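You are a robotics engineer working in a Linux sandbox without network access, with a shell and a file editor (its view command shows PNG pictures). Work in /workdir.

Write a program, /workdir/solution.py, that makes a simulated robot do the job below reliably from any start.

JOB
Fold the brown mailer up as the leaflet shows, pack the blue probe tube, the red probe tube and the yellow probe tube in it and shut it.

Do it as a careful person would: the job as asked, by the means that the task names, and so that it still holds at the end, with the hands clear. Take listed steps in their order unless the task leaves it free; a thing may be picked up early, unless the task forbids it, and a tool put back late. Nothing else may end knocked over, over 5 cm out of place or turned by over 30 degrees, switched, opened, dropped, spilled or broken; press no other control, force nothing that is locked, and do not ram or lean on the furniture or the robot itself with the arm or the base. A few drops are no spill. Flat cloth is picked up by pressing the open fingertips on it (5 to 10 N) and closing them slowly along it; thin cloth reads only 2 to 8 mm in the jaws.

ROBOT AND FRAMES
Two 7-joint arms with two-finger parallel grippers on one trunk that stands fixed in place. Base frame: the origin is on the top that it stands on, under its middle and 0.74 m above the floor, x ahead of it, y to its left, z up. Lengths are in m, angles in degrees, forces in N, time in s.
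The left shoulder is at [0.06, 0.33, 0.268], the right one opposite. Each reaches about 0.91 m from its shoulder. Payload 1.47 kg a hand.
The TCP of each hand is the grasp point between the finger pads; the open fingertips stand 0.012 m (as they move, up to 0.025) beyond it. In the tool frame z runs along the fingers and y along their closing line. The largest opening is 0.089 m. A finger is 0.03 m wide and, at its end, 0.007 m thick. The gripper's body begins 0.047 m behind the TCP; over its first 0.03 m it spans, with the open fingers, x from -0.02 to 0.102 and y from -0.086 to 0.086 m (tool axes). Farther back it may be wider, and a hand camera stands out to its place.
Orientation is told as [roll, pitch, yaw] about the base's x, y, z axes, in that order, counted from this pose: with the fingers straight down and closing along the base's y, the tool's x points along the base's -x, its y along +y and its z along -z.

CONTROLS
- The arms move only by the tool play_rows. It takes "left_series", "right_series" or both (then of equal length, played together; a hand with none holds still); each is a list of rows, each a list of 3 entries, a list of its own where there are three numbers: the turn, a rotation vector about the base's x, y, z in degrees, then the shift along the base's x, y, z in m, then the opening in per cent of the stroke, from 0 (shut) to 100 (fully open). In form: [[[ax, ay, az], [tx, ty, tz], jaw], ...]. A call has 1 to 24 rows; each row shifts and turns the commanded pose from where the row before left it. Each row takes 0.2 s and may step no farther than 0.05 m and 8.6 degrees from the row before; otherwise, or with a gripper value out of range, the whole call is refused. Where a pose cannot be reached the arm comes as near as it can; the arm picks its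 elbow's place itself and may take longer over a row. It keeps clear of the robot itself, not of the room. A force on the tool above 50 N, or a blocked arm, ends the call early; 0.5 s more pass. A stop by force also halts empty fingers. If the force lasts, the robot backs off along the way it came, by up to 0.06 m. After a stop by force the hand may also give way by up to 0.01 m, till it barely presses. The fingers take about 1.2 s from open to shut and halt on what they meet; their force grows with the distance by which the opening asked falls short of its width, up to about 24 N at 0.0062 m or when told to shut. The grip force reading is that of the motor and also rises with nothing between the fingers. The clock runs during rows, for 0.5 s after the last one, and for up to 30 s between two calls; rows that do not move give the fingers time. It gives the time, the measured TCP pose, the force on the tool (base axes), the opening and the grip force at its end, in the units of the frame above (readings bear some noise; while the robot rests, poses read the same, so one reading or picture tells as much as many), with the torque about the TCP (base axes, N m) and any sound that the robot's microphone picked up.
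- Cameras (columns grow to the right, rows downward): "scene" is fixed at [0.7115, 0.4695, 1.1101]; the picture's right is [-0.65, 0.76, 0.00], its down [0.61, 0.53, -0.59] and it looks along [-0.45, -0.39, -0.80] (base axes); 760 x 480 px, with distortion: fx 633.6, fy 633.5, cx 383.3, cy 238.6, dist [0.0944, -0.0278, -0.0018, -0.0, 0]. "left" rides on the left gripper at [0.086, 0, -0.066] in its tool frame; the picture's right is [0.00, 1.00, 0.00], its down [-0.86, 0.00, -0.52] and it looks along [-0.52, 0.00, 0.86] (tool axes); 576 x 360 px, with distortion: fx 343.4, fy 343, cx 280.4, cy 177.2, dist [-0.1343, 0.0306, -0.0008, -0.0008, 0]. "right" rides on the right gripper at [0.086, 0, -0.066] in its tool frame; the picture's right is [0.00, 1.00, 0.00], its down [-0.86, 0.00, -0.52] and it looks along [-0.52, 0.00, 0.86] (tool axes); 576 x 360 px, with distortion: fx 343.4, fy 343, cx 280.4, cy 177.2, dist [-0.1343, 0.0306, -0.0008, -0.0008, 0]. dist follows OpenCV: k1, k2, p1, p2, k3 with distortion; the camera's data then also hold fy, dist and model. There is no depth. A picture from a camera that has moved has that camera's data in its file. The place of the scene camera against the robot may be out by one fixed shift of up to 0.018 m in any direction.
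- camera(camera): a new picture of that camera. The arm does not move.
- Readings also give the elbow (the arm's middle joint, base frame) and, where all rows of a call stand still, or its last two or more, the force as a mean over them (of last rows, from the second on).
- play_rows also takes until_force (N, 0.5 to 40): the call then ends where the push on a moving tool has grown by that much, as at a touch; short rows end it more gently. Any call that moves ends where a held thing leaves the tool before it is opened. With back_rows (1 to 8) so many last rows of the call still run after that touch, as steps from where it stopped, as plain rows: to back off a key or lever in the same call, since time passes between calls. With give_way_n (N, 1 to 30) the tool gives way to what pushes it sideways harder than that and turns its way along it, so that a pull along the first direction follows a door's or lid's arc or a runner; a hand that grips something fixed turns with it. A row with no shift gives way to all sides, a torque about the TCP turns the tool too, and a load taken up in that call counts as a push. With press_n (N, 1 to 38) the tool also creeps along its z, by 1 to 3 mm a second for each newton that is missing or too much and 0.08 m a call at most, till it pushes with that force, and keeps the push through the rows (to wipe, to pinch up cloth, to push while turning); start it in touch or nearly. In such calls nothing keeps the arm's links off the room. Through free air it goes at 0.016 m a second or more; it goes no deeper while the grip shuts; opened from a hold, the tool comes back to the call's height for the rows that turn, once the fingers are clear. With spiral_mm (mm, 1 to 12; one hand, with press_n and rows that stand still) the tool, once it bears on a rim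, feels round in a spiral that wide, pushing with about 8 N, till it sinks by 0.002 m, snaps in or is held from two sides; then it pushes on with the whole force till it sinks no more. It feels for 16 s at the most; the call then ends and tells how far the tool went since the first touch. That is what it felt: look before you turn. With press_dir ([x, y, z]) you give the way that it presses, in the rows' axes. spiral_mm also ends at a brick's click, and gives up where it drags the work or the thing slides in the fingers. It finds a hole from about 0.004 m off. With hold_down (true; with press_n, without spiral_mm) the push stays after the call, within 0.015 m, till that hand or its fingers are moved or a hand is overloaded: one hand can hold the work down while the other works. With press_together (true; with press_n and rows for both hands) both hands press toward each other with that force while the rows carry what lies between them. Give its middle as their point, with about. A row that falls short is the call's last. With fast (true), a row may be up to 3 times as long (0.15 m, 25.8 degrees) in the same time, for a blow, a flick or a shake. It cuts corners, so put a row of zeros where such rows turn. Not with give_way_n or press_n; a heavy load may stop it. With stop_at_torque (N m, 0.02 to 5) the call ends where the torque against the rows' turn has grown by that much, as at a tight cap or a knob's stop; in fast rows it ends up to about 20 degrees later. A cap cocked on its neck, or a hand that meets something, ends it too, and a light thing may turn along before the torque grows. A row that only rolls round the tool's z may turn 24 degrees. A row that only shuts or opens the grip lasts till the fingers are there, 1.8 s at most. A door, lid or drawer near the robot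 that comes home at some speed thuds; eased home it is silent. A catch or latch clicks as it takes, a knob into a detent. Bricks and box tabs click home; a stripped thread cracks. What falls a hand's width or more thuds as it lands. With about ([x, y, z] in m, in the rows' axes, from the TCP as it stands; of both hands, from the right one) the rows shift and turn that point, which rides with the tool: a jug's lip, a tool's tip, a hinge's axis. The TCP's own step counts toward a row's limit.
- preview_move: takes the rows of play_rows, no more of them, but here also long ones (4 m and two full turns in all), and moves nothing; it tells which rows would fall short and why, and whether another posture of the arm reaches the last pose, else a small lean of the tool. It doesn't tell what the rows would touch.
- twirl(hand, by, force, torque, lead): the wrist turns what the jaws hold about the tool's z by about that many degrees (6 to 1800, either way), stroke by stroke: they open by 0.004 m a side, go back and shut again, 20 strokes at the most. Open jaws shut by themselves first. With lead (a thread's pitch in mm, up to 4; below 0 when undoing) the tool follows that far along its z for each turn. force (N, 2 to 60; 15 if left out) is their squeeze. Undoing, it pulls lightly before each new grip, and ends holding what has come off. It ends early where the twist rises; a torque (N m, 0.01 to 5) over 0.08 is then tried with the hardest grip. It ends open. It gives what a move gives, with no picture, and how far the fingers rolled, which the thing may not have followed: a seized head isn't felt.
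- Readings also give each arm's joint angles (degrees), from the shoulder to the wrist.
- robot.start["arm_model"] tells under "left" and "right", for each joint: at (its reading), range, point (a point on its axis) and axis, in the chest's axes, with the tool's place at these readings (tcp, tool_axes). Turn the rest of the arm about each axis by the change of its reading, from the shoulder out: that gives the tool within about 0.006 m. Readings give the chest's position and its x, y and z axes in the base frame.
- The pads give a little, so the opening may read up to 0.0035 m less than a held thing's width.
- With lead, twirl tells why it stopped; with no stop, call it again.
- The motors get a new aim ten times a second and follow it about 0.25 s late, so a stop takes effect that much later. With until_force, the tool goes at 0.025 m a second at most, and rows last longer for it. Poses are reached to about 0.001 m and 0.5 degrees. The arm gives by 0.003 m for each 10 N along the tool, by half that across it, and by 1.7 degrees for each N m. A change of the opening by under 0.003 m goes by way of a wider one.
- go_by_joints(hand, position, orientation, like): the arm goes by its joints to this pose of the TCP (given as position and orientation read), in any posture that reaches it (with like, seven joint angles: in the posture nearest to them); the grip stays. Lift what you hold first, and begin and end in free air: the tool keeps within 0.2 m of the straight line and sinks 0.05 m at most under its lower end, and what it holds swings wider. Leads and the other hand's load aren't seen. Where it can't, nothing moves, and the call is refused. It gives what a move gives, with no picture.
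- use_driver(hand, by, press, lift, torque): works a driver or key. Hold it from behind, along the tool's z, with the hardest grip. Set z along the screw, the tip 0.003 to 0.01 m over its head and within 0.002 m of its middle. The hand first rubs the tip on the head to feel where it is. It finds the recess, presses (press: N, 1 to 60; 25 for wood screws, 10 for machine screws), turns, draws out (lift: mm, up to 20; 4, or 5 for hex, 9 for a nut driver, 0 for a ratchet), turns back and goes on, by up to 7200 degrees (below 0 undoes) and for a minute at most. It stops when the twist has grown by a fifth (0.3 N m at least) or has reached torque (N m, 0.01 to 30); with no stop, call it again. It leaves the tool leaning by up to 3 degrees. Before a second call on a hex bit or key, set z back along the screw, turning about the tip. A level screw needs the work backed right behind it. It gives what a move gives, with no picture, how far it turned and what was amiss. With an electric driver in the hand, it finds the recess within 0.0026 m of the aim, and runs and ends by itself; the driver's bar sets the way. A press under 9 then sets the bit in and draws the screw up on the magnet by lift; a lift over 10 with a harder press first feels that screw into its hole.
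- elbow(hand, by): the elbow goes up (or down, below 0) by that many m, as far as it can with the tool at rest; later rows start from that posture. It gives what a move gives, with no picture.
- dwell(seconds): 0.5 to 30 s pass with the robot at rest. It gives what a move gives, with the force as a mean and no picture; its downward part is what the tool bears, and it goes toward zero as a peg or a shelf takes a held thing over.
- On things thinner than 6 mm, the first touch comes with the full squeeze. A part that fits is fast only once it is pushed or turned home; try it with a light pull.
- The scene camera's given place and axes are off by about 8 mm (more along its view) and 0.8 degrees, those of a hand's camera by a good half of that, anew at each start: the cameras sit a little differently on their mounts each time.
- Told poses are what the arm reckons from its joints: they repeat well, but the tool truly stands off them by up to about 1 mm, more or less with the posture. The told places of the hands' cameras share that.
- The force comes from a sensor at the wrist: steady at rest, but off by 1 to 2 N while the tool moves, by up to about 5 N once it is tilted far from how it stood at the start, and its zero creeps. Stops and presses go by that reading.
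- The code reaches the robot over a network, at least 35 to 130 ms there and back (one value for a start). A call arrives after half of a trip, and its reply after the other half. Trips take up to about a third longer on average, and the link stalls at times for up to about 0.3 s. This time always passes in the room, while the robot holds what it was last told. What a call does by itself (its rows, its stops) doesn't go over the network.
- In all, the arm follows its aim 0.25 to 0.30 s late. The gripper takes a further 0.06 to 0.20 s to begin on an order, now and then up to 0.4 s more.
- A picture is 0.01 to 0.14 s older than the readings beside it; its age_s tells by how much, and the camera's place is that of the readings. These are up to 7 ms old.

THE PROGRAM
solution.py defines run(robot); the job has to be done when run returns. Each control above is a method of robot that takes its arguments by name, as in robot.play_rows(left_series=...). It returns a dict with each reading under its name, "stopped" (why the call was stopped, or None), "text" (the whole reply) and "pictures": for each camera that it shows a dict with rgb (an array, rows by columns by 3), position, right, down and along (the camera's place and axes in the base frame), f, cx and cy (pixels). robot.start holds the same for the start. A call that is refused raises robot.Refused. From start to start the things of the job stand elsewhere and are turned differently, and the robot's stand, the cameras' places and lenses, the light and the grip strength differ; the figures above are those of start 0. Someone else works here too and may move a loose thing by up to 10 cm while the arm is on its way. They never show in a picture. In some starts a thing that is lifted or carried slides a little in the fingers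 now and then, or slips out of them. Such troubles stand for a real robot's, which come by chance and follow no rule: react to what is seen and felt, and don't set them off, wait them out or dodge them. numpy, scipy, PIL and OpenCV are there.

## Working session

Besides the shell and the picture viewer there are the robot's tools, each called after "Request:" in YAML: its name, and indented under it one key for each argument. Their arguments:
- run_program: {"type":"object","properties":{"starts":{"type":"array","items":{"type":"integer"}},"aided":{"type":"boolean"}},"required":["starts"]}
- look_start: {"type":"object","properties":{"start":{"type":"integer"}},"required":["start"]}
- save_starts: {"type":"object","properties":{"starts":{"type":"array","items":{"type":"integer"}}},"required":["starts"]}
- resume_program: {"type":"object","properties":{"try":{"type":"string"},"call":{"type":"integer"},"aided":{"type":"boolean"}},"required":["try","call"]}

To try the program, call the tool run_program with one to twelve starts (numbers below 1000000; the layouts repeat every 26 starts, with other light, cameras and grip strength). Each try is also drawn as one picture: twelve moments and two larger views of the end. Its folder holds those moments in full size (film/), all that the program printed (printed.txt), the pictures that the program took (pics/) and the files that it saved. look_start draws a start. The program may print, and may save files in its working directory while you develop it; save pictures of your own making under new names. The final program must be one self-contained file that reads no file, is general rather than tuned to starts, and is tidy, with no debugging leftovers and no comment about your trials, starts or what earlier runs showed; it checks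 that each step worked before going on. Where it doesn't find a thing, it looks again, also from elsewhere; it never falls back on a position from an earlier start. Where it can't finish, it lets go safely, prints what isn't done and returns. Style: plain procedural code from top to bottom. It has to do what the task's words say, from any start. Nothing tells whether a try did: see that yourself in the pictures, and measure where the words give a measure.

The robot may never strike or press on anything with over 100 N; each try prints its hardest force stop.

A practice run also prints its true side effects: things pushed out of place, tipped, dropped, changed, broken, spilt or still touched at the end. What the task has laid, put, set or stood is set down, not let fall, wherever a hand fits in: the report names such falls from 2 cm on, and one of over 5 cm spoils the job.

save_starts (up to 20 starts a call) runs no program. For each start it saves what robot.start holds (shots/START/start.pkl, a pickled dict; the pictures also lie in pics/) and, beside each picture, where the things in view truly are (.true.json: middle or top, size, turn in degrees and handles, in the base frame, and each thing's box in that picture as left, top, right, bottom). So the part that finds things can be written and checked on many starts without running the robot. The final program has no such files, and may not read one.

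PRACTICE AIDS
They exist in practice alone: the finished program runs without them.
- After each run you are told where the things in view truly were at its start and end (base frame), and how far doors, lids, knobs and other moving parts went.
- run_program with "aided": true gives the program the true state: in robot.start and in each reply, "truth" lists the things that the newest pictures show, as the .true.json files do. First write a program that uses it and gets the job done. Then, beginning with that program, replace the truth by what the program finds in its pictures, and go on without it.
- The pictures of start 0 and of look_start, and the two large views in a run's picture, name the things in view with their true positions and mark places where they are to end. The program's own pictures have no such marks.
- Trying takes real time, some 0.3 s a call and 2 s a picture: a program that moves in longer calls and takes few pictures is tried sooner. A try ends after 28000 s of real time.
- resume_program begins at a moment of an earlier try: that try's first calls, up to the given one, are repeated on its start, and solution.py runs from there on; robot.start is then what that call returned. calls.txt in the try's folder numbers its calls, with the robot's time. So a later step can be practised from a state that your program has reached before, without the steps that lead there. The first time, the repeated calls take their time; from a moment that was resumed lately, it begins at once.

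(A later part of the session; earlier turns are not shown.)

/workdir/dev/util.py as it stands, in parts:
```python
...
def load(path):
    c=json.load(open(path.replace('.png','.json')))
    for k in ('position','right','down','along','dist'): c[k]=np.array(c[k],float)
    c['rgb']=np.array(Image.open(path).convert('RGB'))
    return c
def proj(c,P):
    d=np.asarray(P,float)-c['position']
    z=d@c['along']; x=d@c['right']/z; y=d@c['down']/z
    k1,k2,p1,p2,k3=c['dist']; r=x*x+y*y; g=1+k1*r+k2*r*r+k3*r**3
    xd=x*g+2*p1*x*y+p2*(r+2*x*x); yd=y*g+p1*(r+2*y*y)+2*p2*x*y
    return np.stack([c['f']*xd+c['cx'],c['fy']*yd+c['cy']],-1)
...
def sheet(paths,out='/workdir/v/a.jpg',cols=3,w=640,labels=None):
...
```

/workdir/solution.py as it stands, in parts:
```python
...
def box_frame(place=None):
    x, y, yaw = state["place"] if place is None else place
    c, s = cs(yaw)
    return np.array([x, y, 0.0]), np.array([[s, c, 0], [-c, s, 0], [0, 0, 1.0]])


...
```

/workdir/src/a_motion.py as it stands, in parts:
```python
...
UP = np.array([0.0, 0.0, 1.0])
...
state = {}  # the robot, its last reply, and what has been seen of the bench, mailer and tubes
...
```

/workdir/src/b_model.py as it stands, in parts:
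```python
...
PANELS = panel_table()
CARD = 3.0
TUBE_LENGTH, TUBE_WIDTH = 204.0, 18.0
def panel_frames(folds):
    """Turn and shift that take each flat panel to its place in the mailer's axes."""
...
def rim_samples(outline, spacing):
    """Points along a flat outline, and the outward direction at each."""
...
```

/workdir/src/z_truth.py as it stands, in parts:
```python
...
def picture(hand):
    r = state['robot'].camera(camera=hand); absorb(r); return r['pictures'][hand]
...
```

View /workdir/v/a.jpg

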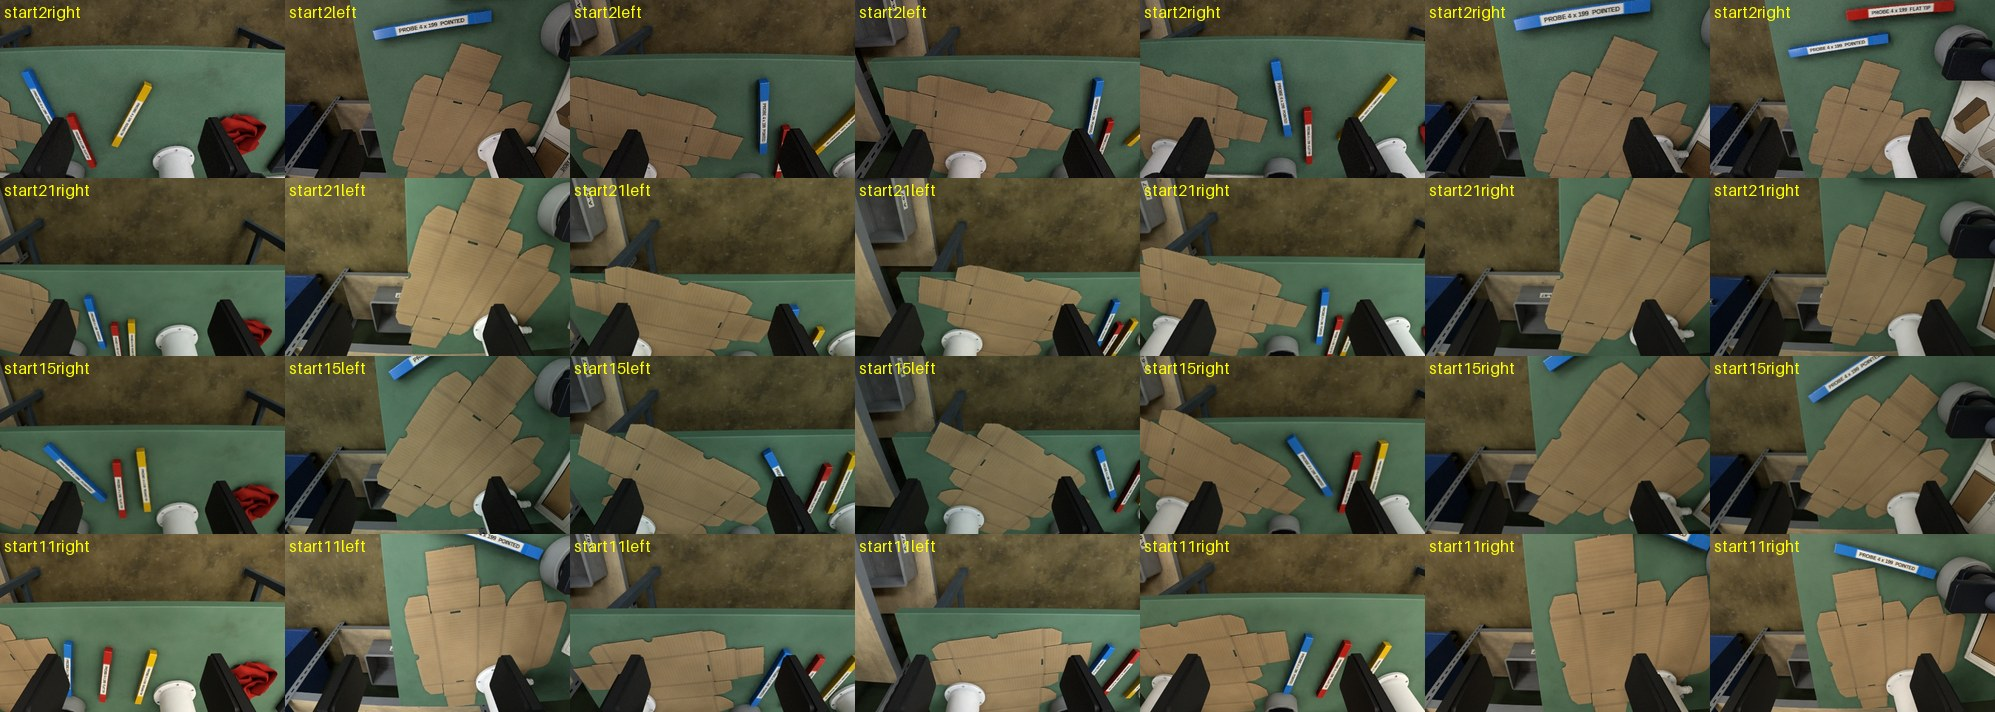

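```bash
cd /workdir; cat > dev/col.py <<'E'
import sys; sys.path.insert(0,'/workdir')
from dev.util import *
import solution as S
def ab(rgb):
    x=np.log(cv2.GaussianBlur(rgb.astype(np.float32),(0,0),1.0)+6); return x[...,0]-x[...,1],x[...,2]-x[...,1],x[...,1]
H=np.zeros((500,500)); rows=[]
for s in range(26):
    d=pickle.load(open(f'shots/{s}/start.pkl','rb')); T={}
    for c in('scene','left','right'):
        for t in json.load(open(f'shots/{s}/pics/000_{c}.true.json'))['things']: T[t['name']]=t
    m=T['brown mailer']; o,M=S.box_frame((m['centre'][0]*1000,m['centre'][1]*1000,m['yaw']))
    for h in('left','right'):
        c=d['pictures'][h]; c={k:np.array(v) if isinstance(v,(list,tuple)) else v for k,v in c.items()}; a,b,L=ab(c['rgb'])
        g=(a<-0.2)&(b<0)&(b>-0.45)&(L>4.2)
        P=np.array([o+M@(u,v,3) for u in range(-190,95,5) for v in range(-100,100,5)])/1000
        uv=proj(c,P).round().astype(int); ok=(uv[:,0]>0)&(uv[:,0]<576)&(uv[:,1]>0)&(uv[:,1]<360); uv=uv[ok]
        k=(a[uv[:,1],uv[:,0]]>0.1); uv=uv[k]
        f=np.zeros_like(g); f[:30,150:430]=True; f&=a>0.05
        st=lambda m:'%5.2f %5.2f %4.0f (%.3f %.3f)'%(np.median(a[m]),np.median(b[m]),np.exp(np.median(L[m])),a[m].std(),b[m].std()) if a[m].size>50 else ' '*30
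        print(s,h[0],'bench',st(g),'card',st((uv[:,1],uv[:,0])),'floor',st(f))
E
python3 dev/col.py
```

```text
0 l bench -0.21 -0.27  112 (0.014 0.012) card                                floor  0.17 -0.43   81 (0.043 0.067)
0 r bench                                card                                floor  0.19 -0.49  100 (0.009 0.030)
1 l bench -0.23 -0.24   97 (0.017 0.013) card  0.20 -0.36  102 (0.004 0.009) floor  0.20 -0.35  101 (0.007 0.012)
1 r bench -0.23 -0.19  113 (0.011 0.008) card  0.18 -0.32  116 (0.005 0.011) floor  0.18 -0.31  116 (0.361 0.064)
2 l bench -0.22 -0.19   91 (0.012 0.010) card                                floor  0.14 -0.23   90 (0.046 0.109)
2 r bench                                card                                floor  0.13 -0.40   65 (0.012 0.034)
3 l bench                                card                                floor  0.12 -0.37   68 (0.008 0.033)
3 r bench                                card                                floor  0.12 -0.33   81 (0.008 0.029)
4 l bench                                card                                floor  0.11 -0.42   68 (0.008 0.043)
4 r bench -0.21 -0.24  115 (0.011 0.007) card                                floor  0.18 -0.45   76 (0.021 0.032)
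5 l bench                                card                                floor  0.16 -0.43   81 (0.006 0.026)
5 r bench -0.22 -0.15  143 (0.011 0.009) card                                floor  0.15 -0.36   86 (0.010 0.029)
6 l bench -0.21 -0.22  145 (0.008 0.006) card  0.23 -0.30  182 (0.003 0.008) floor  0.23 -0.30  182 (0.017 0.013)
6 r bench -0.21 -0.20  130 (0.009 0.009) card                                floor  0.23 -0.21   91 (0.329 0.429)
7 l bench -0.22 -0.23  133 (0.020 0.016) card                                floor  0.18 -0.32  142 (0.035 0.016)
7 r bench -0.27 -0.19  167 (0.016 0.008) card                                floor                               
8 l bench -0.20 -0.31  113 (0.004 0.011) card                                floor  0.25 -0.38  139 (0.026 0.018)
8 r bench -0.21 -0.24  146 (0.011 0.014) card  0.20 -0.36  156 (0.004 0.009) floor  0.20 -0.82  111 (0.442 0.653)
9 l bench -0.31 -0.12  127 (0.030 0.015) card                                floor  0.06 -0.30   88 (0.018 0.051)
9 r bench                                card                                floor  0.09 -0.35   89 (0.008 0.028)
10 l bench -0.21 -0.21  105 (0.017 0.014) card  0.21 -0.31  130 (0.005 0.010) floor  0.21 -0.30  129 (0.014 0.015)
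10 r bench -0.22 -0.20  125 (0.013 0.010) card  0.19 -0.31  123 (0.006 0.011) floor  0.14 -0.40   75 (0.029 0.030)
11 l bench -0.25 -0.17  134 (0.018 0.006) card                                floor  0.10 -0.37   92 (0.011 0.069)
11 r bench                                card                                floor  0.15 -0.45   85 (0.008 0.026)
12 l bench -0.22 -0.19  111 (0.012 0.009) card  0.20 -0.31  127 (0.004 0.007) floor  0.20 -0.30  126 (0.044 0.073)
12 r bench -0.27 -0.17  134 (0.016 0.010) card                                floor  0.14 -0.28  139 (0.033 0.033)
13 l bench -0.22 -0.23  105 (0.017 0.012) card                                floor  0.21 -0.34  113 (0.017 0.016)
13 r bench -0.23 -0.23  130 (0.014 0.010) card                                floor  0.16 -0.45   78 (0.014 0.031)
14 l bench -0.26 -0.15  115 (0.019 0.014) card  0.16 -0.27  129 (0.005 0.009) floor  0.16 -0.26  130 (0.013 0.014)
14 r bench                                card                                floor  0.17 -0.41   81 (0.007 0.028)
15 l bench -0.27 -0.20  106 (0.040 0.039) card                                floor  0.06 -0.42   71 (0.020 0.057)
15 r bench                                card                                floor  0.12 -0.47   63 (0.008 0.031)
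16 l bench -0.28 -0.14  125 (0.041 0.034) card                                floor  0.06 -0.35   88 (0.005 0.024)
16 r bench -0.29 -0.16  148 (0.024 0.012) card                                floor  0.06 -0.34   99 (0.007 0.026)
17 l bench                                card                                floor  0.09 -0.39   76 (0.009 0.063)
17 r bench                                card                                floor  0.11 -0.45   72 (0.007 0.028)
18 l bench -0.21 -0.29  120 (0.006 0.026) card  0.24 -0.38  152 (0.005 0.007) floor  0.24 -0.38  152 (0.016 0.013)
18 r bench -0.21 -0.26  129 (0.013 0.015) card  0.21 -0.37  139 (0.010 0.008) floor  0.20 -0.36  142 (0.032 0.151)
19 l bench                                card                                floor  0.26 -0.38  101 (0.043 0.036)
19 r bench                                card                                floor  0.21 -0.42   87 (0.009 0.031)
20 l bench                                card                                floor  0.07 -0.40   73 (0.007 0.025)
20 r bench                                card                                floor  0.09 -0.43   83 (0.006 0.028)
21 l bench                                card                                floor  0.10 -0.45   87 (0.010 0.070)
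21 r bench                                card                                floor  0.11 -0.45   75 (0.007 0.030)
22 l bench -0.21 -0.20  112 (0.013 0.015) card                                floor                               
22 r bench                                card                                floor  0.13 -0.42   85 (0.009 0.030)
23 l bench -0.23 -0.30  131 (0.019 0.017) card  0.19 -0.42  144 (0.004 0.007) floor  0.19 -0.41  144 (0.013 0.014)
23 r bench -0.21 -0.26  139 (0.011 0.010) card                                floor                               
24 l bench                                card                                floor  0.08 -0.38   96 (0.006 0.025)
24 r bench -0.24 -0.22  144 (0.020 0.013) card                                floor  0.13 -0.42   98 (0.011 0.029)
25 l bench -0.25 -0.20  114 (0.017 0.016) card  0.17 -0.33  121 (0.005 0.010) floor  0.16 -0.32  120 (0.013 0.017)
25 r bench -0.26 -0.22  125 (0.018 0.012) card                                floor                               
```

```bash
cd /workdir; cat > dev/col2.py <<'E'
import sys; sys.path.insert(0,'/workdir')
from dev.util import *
ims=[]
for f in ['048_start21/look%03d'%i for i in (7,12,13,19,31)]+['048_start11/look009']:
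    l=pickle.load(open(f'runs/{f}.pkl','rb')); rgb=l['pics'][0][1]['rgb']
    x=np.log(cv2.GaussianBlur(rgb.astype(np.float32),(0,0),1.0)+6); a=x[...,0]-x[...,1]; b=x[...,2]-x[...,1]
    H=np.histogram2d(-b.ravel(),a.ravel(),bins=(360,576),range=((-0.4,1.4),(-1.0,1.0)))[0]
    H=np.clip(np.log1p(cv2.GaussianBlur(H,(0,0),1))*55,0,255).astype(np.uint8); H=np.dstack([H]*3).copy()
    for t in np.arange(-1,1,0.2): H[:,int((t+1)*288),0]=120
    for t in np.arange(-0.4,1.4,0.2): H[int((t+0.4)*200),:,0]=120
    H[:,288,1]=200;H[80,:,1]=200
    s=np.clip((a+0.55*b+0.15)*700+128,0,255).astype(np.uint8)
    ims+=[rgb,H,np.dstack([s]*3)]
sheet(ims,cols=3,w=520)
E
python3 dev/col2.py
```

```text
(no output)
```

View /workdir/v/a.jpg

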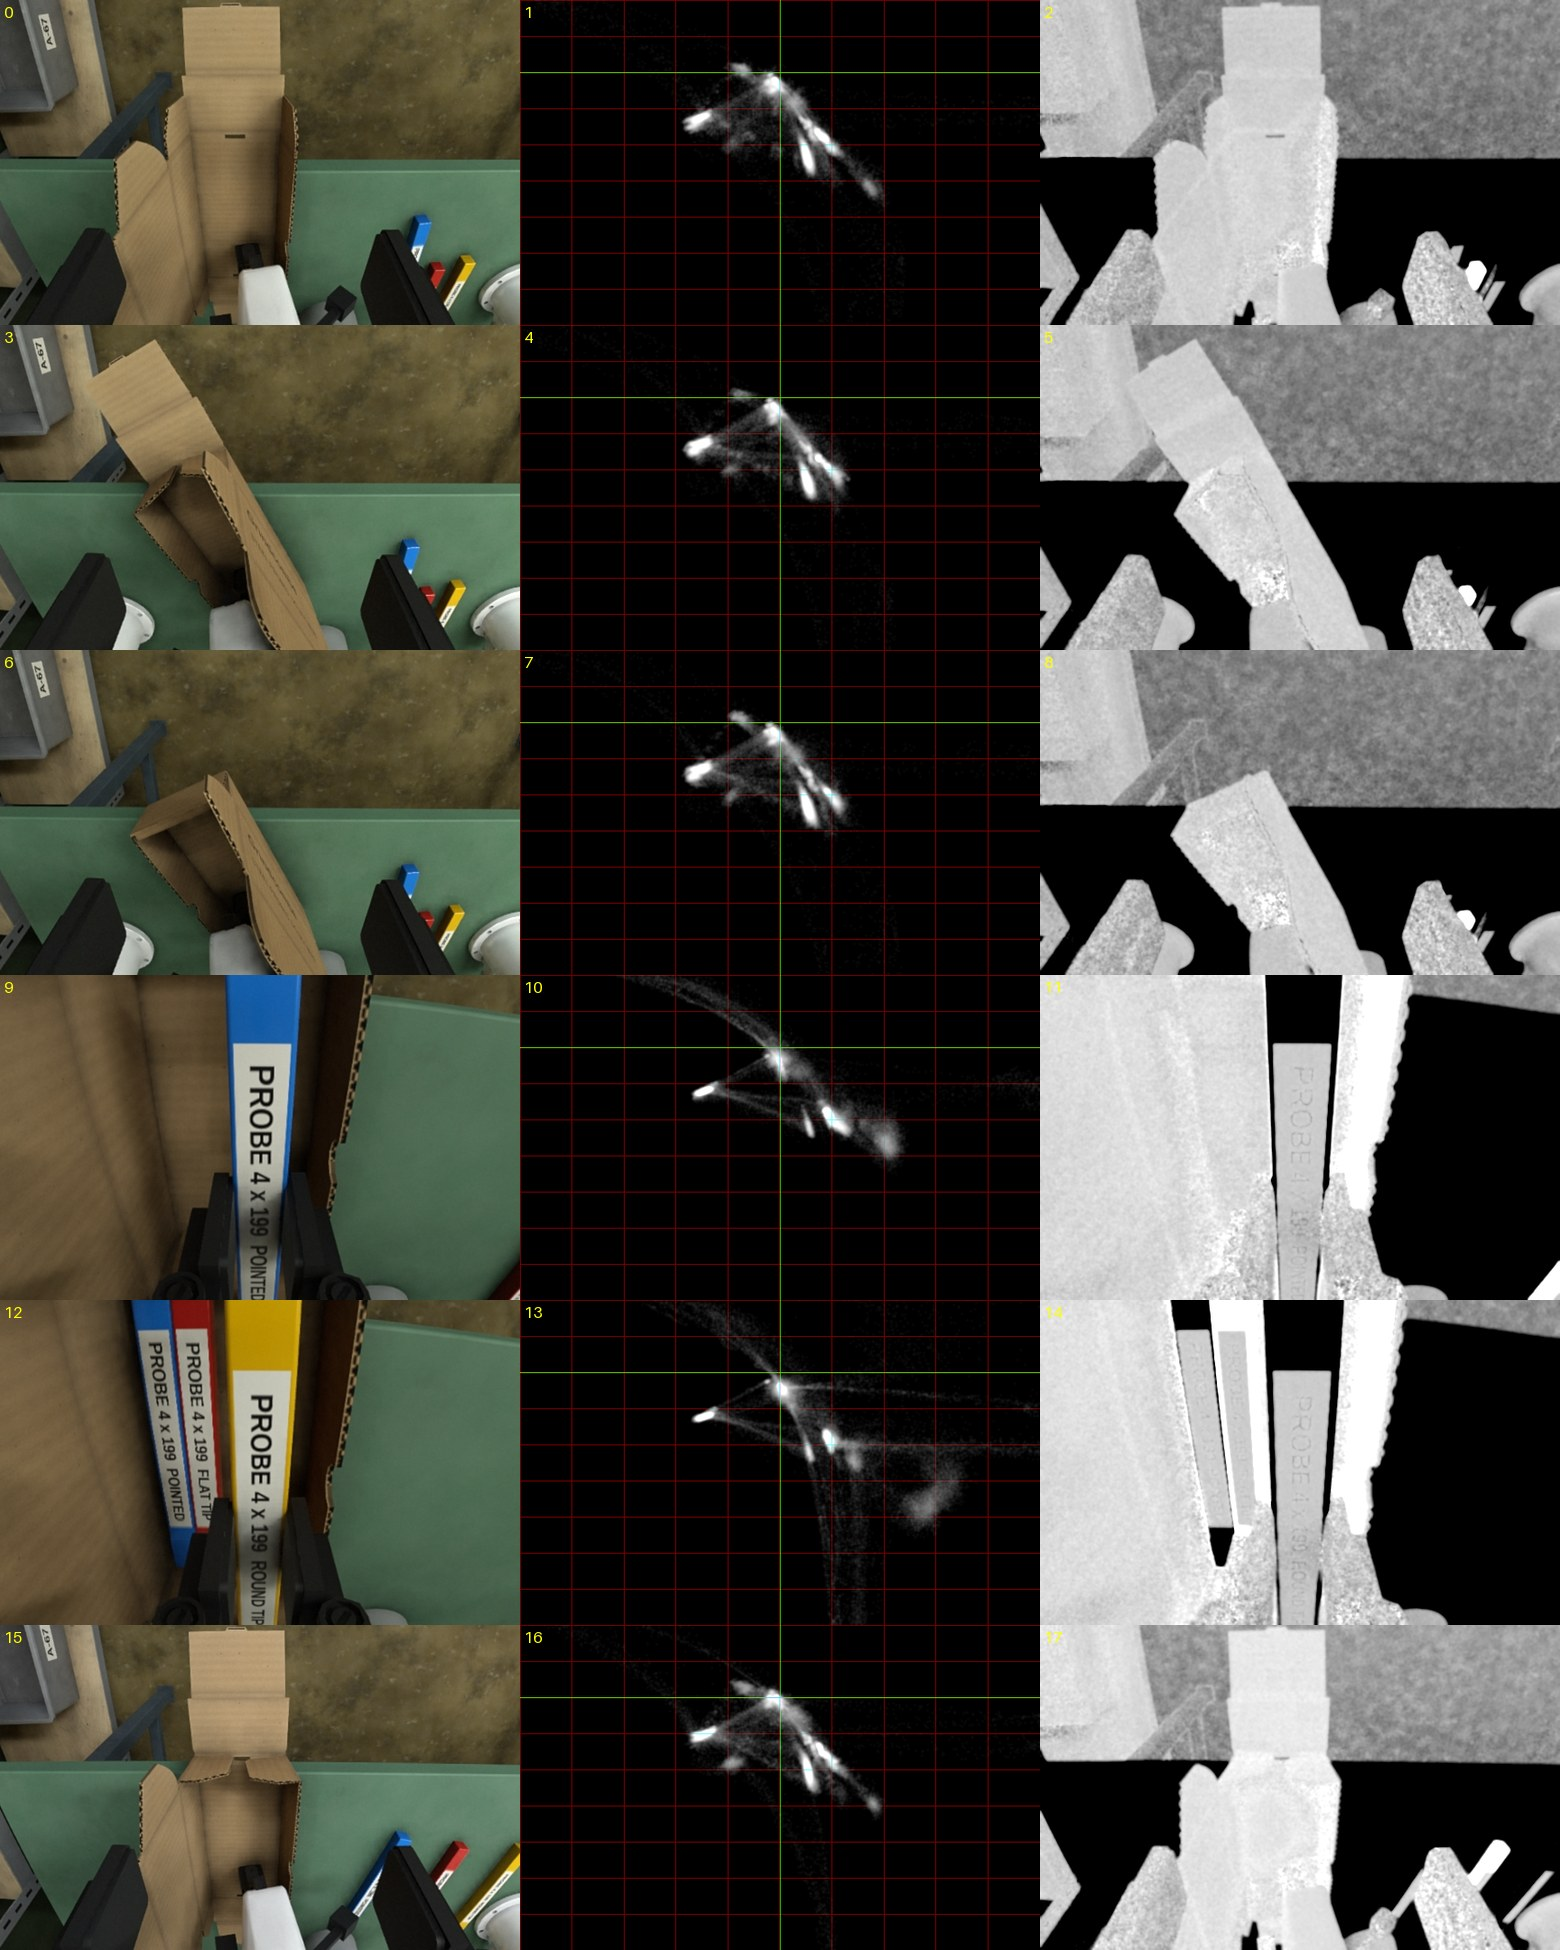

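```bash
cd /workdir; cat > src/c_vision.py <<'E'

# ---------------------------------------------------------------- pictures

FOCAL, CANVAS = 340.0, (640, 390)
COLOURS = ("blue", "red", "yellow")


def make_view(hand, picture):
    """A hand camera's picture without its distortion, sorted into materials.

    Each material has a shade that falls off across its edge, a map of where it is and a map of
    what counts as background to it. The bench's green serves to take out the colour cast.
    """
    lens = np.array([[picture["f"], 0, picture["cx"]], [0, picture["fy"], picture["cy"]], [0, 0, 1]])
    ideal = np.array([[FOCAL, 0, CANVAS[0] / 2], [0, FOCAL, CANVAS[1] / 2], [0, 0, 1]])
    source = cv2.initUndistortRectifyMap(lens, np.array(picture["dist"], float), None, ideal, CANVAS, cv2.CV_32FC1)
    rgb = cv2.remap(cv2.GaussianBlur(np.float32(picture["rgb"]), (0, 0), 0.7), *source, cv2.INTER_LINEAR)
    red, green, blue = cv2.split(rgb + 6)
    warm, cool = np.log(red / green), np.log(blue / green)
    bench = (warm < -0.12) & (warm > -0.45) & (cool < -0.02) & (cool > -0.45) & (green > 60)
    if bench.sum() > 2000:
        warm, cool = warm - np.median(warm[bench]) - 0.29, cool - np.median(cool[bench]) - 0.21
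    brown = warm + 0.55 * cool
    even = cv2.GaussianBlur(brown, (0, 0), 0.8)
    card = (even > -0.055) & (warm - cool > 0.24) & (cool > -0.9) & (warm < 0.65)
    ground = (even < -0.065) & (cool < -0.1) & (cool > -0.75)
    view = {"hand": hand, "position": np.array(picture["position"]) * 1000,
            "axes": np.array([picture["right"], picture["down"], picture["along"]]).T,
            "bench": bench & (green > 0.6 * np.median(green[bench])) if bench.any() else bench,
            "label": (np.hypot(warm, cool) < 0.2) & (green > 70),
            "mailer": (brown * green, card, ground)}
    for colour, shade, found in (("blue", blue - red, (cool > 0.2) & (warm < -0.4) & (blue > 50)),
                                 ("red", red - green, (warm > 0.75) & (cool > -0.55) & (red > 45)),
                                 ("yellow", red + green - 2 * blue, (cool < -1.0) & (warm < 0.55) & (red > 60))):
        view[colour] = (shade, found, ~found & (rgb.sum(2) > 20))
    light = np.log(green)
    grain = np.abs(light - cv2.GaussianBlur(light, (0, 0), 2)) + np.abs(even - cv2.GaussianBlur(even, (0, 0), 2))
    view["grain"] = cv2.GaussianBlur(grain, (0, 0), 1.3)
    return view


def take_view(hand):
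    return make_view(hand, state["robot"].camera(camera=hand)["pictures"][hand])


def camera_of(view, values=None):
    """Where the camera truly was: its told place, corrected by how it sits on its mount."""
    mount = np.array([(values or state["mounts"]).get((view["hand"], k), 0.0) for k in range(6)])
    return (view["position"] + view["axes"] @ mount[:3],
            view["axes"] @ Rotation.from_rotvec(mount[3:], degrees=True).as_matrix())


def project(camera, points):
    local = (points - camera[0]) @ camera[1]
    return FOCAL * local[..., :2] / np.maximum(local[..., 2:], 20) + np.divide(CANVAS, 2)


def read(image, pixels):
    """The image's values at pixels (rows by columns by 2); zero outside of it."""
    return cv2.remap(np.float32(image), np.float32(pixels), None, cv2.INTER_LINEAR)


# ---------------------------------------------------------------- fitting shapes to pictures

def solid(outline, thickness):
    corners = np.array([(*corner, z) for z in (0, thickness) for corner in outline], float)
    return (corners, *rim_samples(outline, 6), thickness)


SOLIDS = {name: solid(panel[3], CARD) for name, panel in PANELS.items()}
SOLIDS["tube"] = solid(np.array([(-1, -1), (1, -1), (1, 1), (-1, 1)]) * (TUBE_WIDTH, TUBE_LENGTH) / 2, TUBE_WIDTH)


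def frames_of(thing, values):
    """Turn and shift of each solid of the mailer, or of a tube, in the base frame."""
    origin, axes = box_frame((values["x"], values["y"], values["yaw"]))
    if thing == "mailer":
        return {name: (axes @ turn, origin + axes @ shift) for name, (turn, shift) in panel_frames(values).items()}
    return {"tube": (axes, origin + UP * values["z"])}


def placed(frames, owners, points):
    turns, shifts = (np.array(part)[owners] for part in zip(*frames.values()))
    return np.einsum("nij,nj->ni", turns, points) + shifts


def within(polygon, points):
    """Which points lie in a convex polygon."""
    sides, offsets = np.roll(polygon, -1, 0) - polygon, points[:, None] - polygon
    turns = sides[:, 0] * offsets[..., 1] - sides[:, 1] * offsets[..., 0]
    return (turns > 0).all(1) | (turns < 0).all(1)


def silhouette(frames, camera):
    """Points on the outline that the camera sees: their solids, places on those, and normals in the picture."""
    hulls, found = [], []
    for owner, (name, (turn, shift)) in enumerate(frames.items()):
        corners, rim, outward, thickness = SOLIDS[name]
        hulls.append(cv2.convexHull(np.float32(project(camera, corners @ turn.T + shift)))[:, 0])
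        eye = (camera[0] - shift) @ turn
        on_top = (eye[2] > thickness / 2) ^ (np.sum((eye - rim) * outward, 1) > 0)
        points = rim * (1, 1, 0) + np.outer(on_top, UP * thickness)
        pixels = project(camera, points @ turn.T + shift)
        run = project(camera, (points + np.cross(UP, outward)) @ turn.T + shift) - pixels
        length = np.linalg.norm(run, axis=1)
        normals = run[:, ::-1] * (1, -1) / (length[:, None] + 1e-9)
        normals *= np.sign(np.sum(normals * (pixels - hulls[-1].mean(0)), 1))[:, None]
        found.append([part[length > 0.3] for part in (np.full(len(rim), owner), points, pixels, normals)])
    owners, points, pixels, normals = map(np.concatenate, zip(*found))
    free = ~np.any([within(hull, pixels + gap * normals) for hull in hulls for gap in (2, 5)], 0)
    return owners[free], points[free], normals[free]


def search(views, thing, values, reach, step, turns):
    """The place on a grid round that of values where the thing's outline best parts it from the ground."""
    offsets = np.arange(-(reach // step), reach // step + 1) * step
    shifts = np.float32([(x, y, 0) for x in offsets for y in offsets])
    gap, best = 0.7 * step + 1.5, (-np.inf, None)
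    for turn in turns:
        frames = frames_of(thing, {**values, "yaw": values["yaw"] + turn})
        score = -0.01 * (np.linalg.norm(shifts, axis=1) + abs(turn))
        for view in views:
            _, inside, outside = view[thing]
            if thing != "mailer":
                inside, outside = inside + 0.4 * view["label"], outside & ~view["label"]
            camera = camera_of(view, values)
            owners, points, normals = (part[::2] for part in silhouette(frames, camera))
            pixels = project(camera, placed(frames, owners, points) + shifts[:, None])
            near, far = pixels - gap * normals, pixels + gap * normals
            score += np.sum(read(inside, near) * read(outside, far) - 0.3 * read(outside, near), 1)
        k = np.argmax(score)
        if score[k] > best[0]:
            best = score[k], {"x": values["x"] + shifts[k, 0], "y": values["y"] + shifts[k, 1], "yaw": values["yaw"] + turn}
    return {**values, **best[1]}


def nearest_edges(material, pixels, normals, reach):
    """How far along each normal the material's edge lies (nan: none), and where one could have been seen."""
    shade, inside, outside = material
    offsets = np.arange(-reach - 3, reach + 3.1, 0.5)
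    line = pixels[:, None] + offsets[:, None] * normals[:, None]
    across = normals[:, None, ::-1] * (1, -1)
    shade, inside, outside = (np.mean([read(image, line + k * across) for k in (-2, 0, 2)], 0)
                              for image in (shade, inside, outside))
    fall = shade[:, 4:-8] - shade[:, 8:-4]
    fall = np.maximum(fall, 0) * (inside[:, :-12] > 0.5) * (outside[:, 12:] > 0.5)
    offsets = offsets[6:-6]
    peak = np.argmax(fall * (1 - 0.5 * (offsets / reach) ** 2), 1)
    weights = fall ** 3 * (np.abs(offsets - offsets[peak, None]) < 1.6)
    found = weights.sum(1) > 1
    distance = np.where(found, weights @ offsets / np.maximum(weights.sum(1), 1), np.nan)
    return distance, np.mean(np.maximum(inside, outside) > 0.5, 1) > 0.85


def refine(views, thing, values, doubts, reaches=(10, 7, 4, 3)):
    """Adjust the values named in doubts until the thing's outline lies on its edges in all views.

    Also returns the share of the visible outline that then lies on an edge, and the remaining doubts.
    """
    keys, spread = list(doubts), np.array(list(doubts.values()), float)
    start, change = values, np.zeros(len(doubts))
    for reach in reaches:
        nudged = [values] + [{**values, key: values.get(key, 0.0) + 0.1} for key in keys]
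        frames = [frames_of(thing, each) for each in nudged]
        slopes, distances, open_to_view = [], [], []
        for view in views:
            owners, points, normals = silhouette(frames[0], camera_of(view, values))
            pixels = np.array([project(camera_of(view, each), placed(frame, owners, points))
                               for each, frame in zip(nudged, frames)])
            distance, visible = nearest_edges(view[thing], pixels[0], normals, reach)
            slopes.append(np.sum((pixels[1:] - pixels[0]) * normals, 2).T / 0.1)
            distances.append(distance)
            open_to_view.append(visible)
        slopes, distances, open_to_view = map(np.concatenate, (slopes, distances, open_to_view))
        found = ~np.isnan(distances)
        slopes, distances, step = slopes[found], distances[found], np.zeros(len(keys))
        for scale in (reach, reach / 2, reach / 3, reach / 4):
            weights = 0.5 / (1 + ((distances - slopes @ step) / scale) ** 2) ** 2
            knowledge = slopes.T * weights @ slopes + np.diag(spread ** -2)
            step = np.linalg.solve(knowledge, slopes.T * weights @ distances - change / spread ** 2)
        change += step
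        values = {**start, **{key: start.get(key, 0.0) + delta for key, delta in zip(keys, change)}}
    on_edge = np.sum(np.abs(distances - slopes @ step) < 1.8)
    share = on_edge / (np.sum(open_to_view | found) + 5)
    return values, share, dict(zip(keys, np.sqrt(np.diag(np.linalg.inv(knowledge)))))


def hangs_on(name, other):
    return name is not None and (name == other or hangs_on(PANELS[name][0], other))


def fold_support(view, values, name):
    """How well the picture bears out the cut edges of a panel, and of those that hang on it."""
    frames, camera = frames_of("mailer", values), camera_of(view, values)
    points, steps = [], []
    for part, (turn, shift) in frames.items():
        if hangs_on(part, name):
            _, rim, outward, _ = SOLIDS[part]
            cut = CUT_EDGES[part]
            points.append(rim[cut] @ turn.T + shift)
            steps.append(np.cross(UP, outward[cut]) @ turn.T)
    points, steps = np.concatenate(points), np.concatenate(steps)
    pixels = project(camera, points)
    weights = np.minimum(np.linalg.norm(project(camera, points + steps) - pixels, axis=1), 1.5)
    for part, (turn, shift) in frames.items():
        eye, rays = (camera[0] - shift) @ turn, (points - camera[0]) @ turn
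        share = (CARD / 2 - eye[2]) / (rays[:, 2] + 1e-9)
        nearer = (share > 0) & ((1 - share) * np.linalg.norm(rays, axis=1) > 5)
        outline = cv2.convexHull(np.float32(PANELS[part][3]))[:, 0]
        weights *= ~(nearer & within(outline, (eye + share[:, None] * rays)[:, :2]))
    _, card, ground = view["mailer"]
    by_card, grain = cv2.dilate(np.uint8(card), np.ones((5, 5))), np.minimum(view["grain"] / 0.06, 1)
    return np.sum(weights * read(by_card * grain - 0.45 * (by_card | ground), pixels[None]))


def cut_edges(name):
    """Which of a panel's rim points lie on a cut edge and not on a crease."""
    _, rim, outward, _ = SOLIDS[name]
    beyond = (rim + outward)[:, :2]
    return ~np.any([within(cv2.convexHull(np.float32(panel[3]))[:, 0], beyond)
                    for other, panel in PANELS.items() if other != name], 0)


CUT_EDGES = {name: cut_edges(name) for name in PANELS}
E
cat > dev/vt.py <<'E'
import sys,time,glob,pickle; sys.path.insert(0,'/workdir')
import numpy as np, cv2
from dev.util import sheet
G={}; exec(''.join(open(f'/workdir/src/{n}.py').read() for n in('a_motion','b_model','c_vision')),G); globals().update(G)
def pic_of(p):
    lens=np.array([[p["f"],0,p["cx"]],[0,p["fy"],p["cy"]],[0,0,1]]); ideal=np.array([[FOCAL,0,CANVAS[0]/2],[0,FOCAL,CANVAS[1]/2],[0,0,1]])
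    return cv2.undistort(p['rgb'],lens,np.array(p['dist'],float),None,ideal) if 0 else cv2.remap(p['rgb'],*cv2.initUndistortRectifyMap(lens,np.array(p['dist'],float),None,ideal,CANVAS,cv2.CV_32FC1),cv2.INTER_LINEAR)
def draw(p,view,thing,values,im=None,k=2,wire=False):
    if im is None: im=cv2.resize(pic_of(p),None,fx=k,fy=k,interpolation=cv2.INTER_CUBIC)
    fr=frames_of(thing,values); cam=camera_of(view,values)
    if wire:
        for n,(t,s) in fr.items():
            q=project(cam,SOLIDS[n][1]@t.T+s)
            for x in q: cv2.circle(im,tuple(((x+0.5)*k-0.5).round().astype(int).tolist()),1,(0,255,255),-1)
    o,pt,n=silhouette(fr,cam); px=project(cam,placed(fr,o,pt)); d,vis=nearest_edges(view[thing],px,n,3)
    for x,e,v in zip(px,d,vis): cv2.circle(im,tuple(((x+0.5)*k-0.5).round().astype(int).tolist()),2,(0,255,0) if abs(e)<1.8 else (255,0,0) if v or e==e else (60,60,255),-1)
    return im
E
cat > dev/v1.py <<'E'
from vt import *
M={}
for d in sorted(glob.glob('/workdir/runs/04[38]_*')):
    try: l=pickle.load(open(d+'/look001.pkl','rb'))
    except: continue
    t0=time.time(); views=[make_view(h,p) for h,p in l['pics']]; t1=time.time()
    v={**dict.fromkeys(PANELS,0.0),'x':240,'y':190,'yaw':0}
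    v=search([views[k] for k in(1,3,6)],'mailer',v,190,12,np.arange(-180,180,6.)+90); t2=time.time(); c=[v[k] for k in('x','y','yaw')]
    v=search(views[1:],'mailer',v,10,5,(-4,-2,0,2,4))
    D={'x':20,'y':20,'yaw':10,**{(h,k):(3 if k<3 else 0.5) for h in('left','right') for k in range(6)}}
    v,sh,sd=refine(views,'mailer',v,D,(14,10,7,4,3,3))
    print(d[-11:],np.round(c),np.round([v[k] for k in('x','y','yaw')]-l['true']['place'],1),'%.2f'%sh,*[np.round([v[h,k] for k in range(6)],1) for h in('left','right')],np.round(list(sd.values())[:9],1),'%.1f %.1f %.1f'%(t1-t0,t2-t1,time.time()-t2))
    M[d.split('start')[1]]={k:x for k,x in v.items() if k[0] in('left','right')}
pickle.dump(M,open('/workdir/v/mounts.pkl','wb'))
sheet([draw(p,w,'mailer',v) for (h,p),w in list(zip(l['pics'],views))[1:5]],cols=2,w=1000)
E
cd dev; python3 v1.py
```

```text
043_start15 [216. 166.  54.] [ 0.3 -0.7 -0.3] 0.94 [ 2.7 -0.1 -2.7  0.1  0.4  0.8] [-3.  -3.2 -2.3 -0.2 -0.1  0.2] [0.2 0.2 0.1 0.7 0.6 0.3 0.1 0.1 0.1] 0.2 2.6 0.5
043_start21 [204. 190.  72.] [-0.7 -0.  -0. ] 0.95 [ 3.5 -0.9  2.9  0.5  0.3 -0.2] [-0.8  1.5  6.5 -0.2 -0.2 -0.1] [0.2 0.2 0.1 0.6 0.7 0.3 0.1 0.1 0.1] 0.2 2.0 0.5
/043_start5 [276. 142.  90.] [ 0.   0.3 -0.2] 0.93 [-2.2  2.2  5.9  0.4  0.1  0.2] [  1.4  -2.1 -11.7   0.2  -0.1   0.3] [0.2 0.2 0.1 0.7 0.5 0.3 0.1 0.1 0.1] 0.1 2.1 0.5
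048_start11 [180. 226. 102.] [-0.7  0.7 -0.3] 0.96 [-2.4 -0.1 -1.  -0.2 -0.  -0.1] [ 3.6  0.9  5.2 -0.2 -0.   0.4] [0.2 0.2 0.1 0.6 0.7 0.4 0.1 0.1 0.1] 0.1 2.1 0.5
048_start19 [240. 190.  72.] [ 0.8  1.1 -0. ] 0.94 [ 1.8  4.7 -9.1 -0.4 -0.1  0.4] [ 2.1 -4.1 -2.2  0.1 -0.2  0.1] [0.2 0.2 0.1 0.6 0.6 0.3 0.1 0.1 0.1] 0.1 2.1 0.6
/048_start2 [228. 274.  72.] [-0.3  0.4 -0.4] 0.98 [-2.9 -3.9  3.9  0.  -0.2  0.2] [ 2.   3.  -2.2  0.2  0.4 -0.2] [0.3 0.2 0.1 0.7 0.6 0.4 0.1 0.1 0.1] 0.1 2.2 0.5
048_start21 [204. 190.  72.] [-0.7 -0.1 -0. ] 0.95 [ 3.3 -1.1  3.2  0.5  0.3 -0.2] [-0.8  1.6  6.4 -0.1 -0.2 -0.1] [0.2 0.2 0.1 0.6 0.6 0.3 0.1 0.1 0.1] 0.1 2.1 0.5
```

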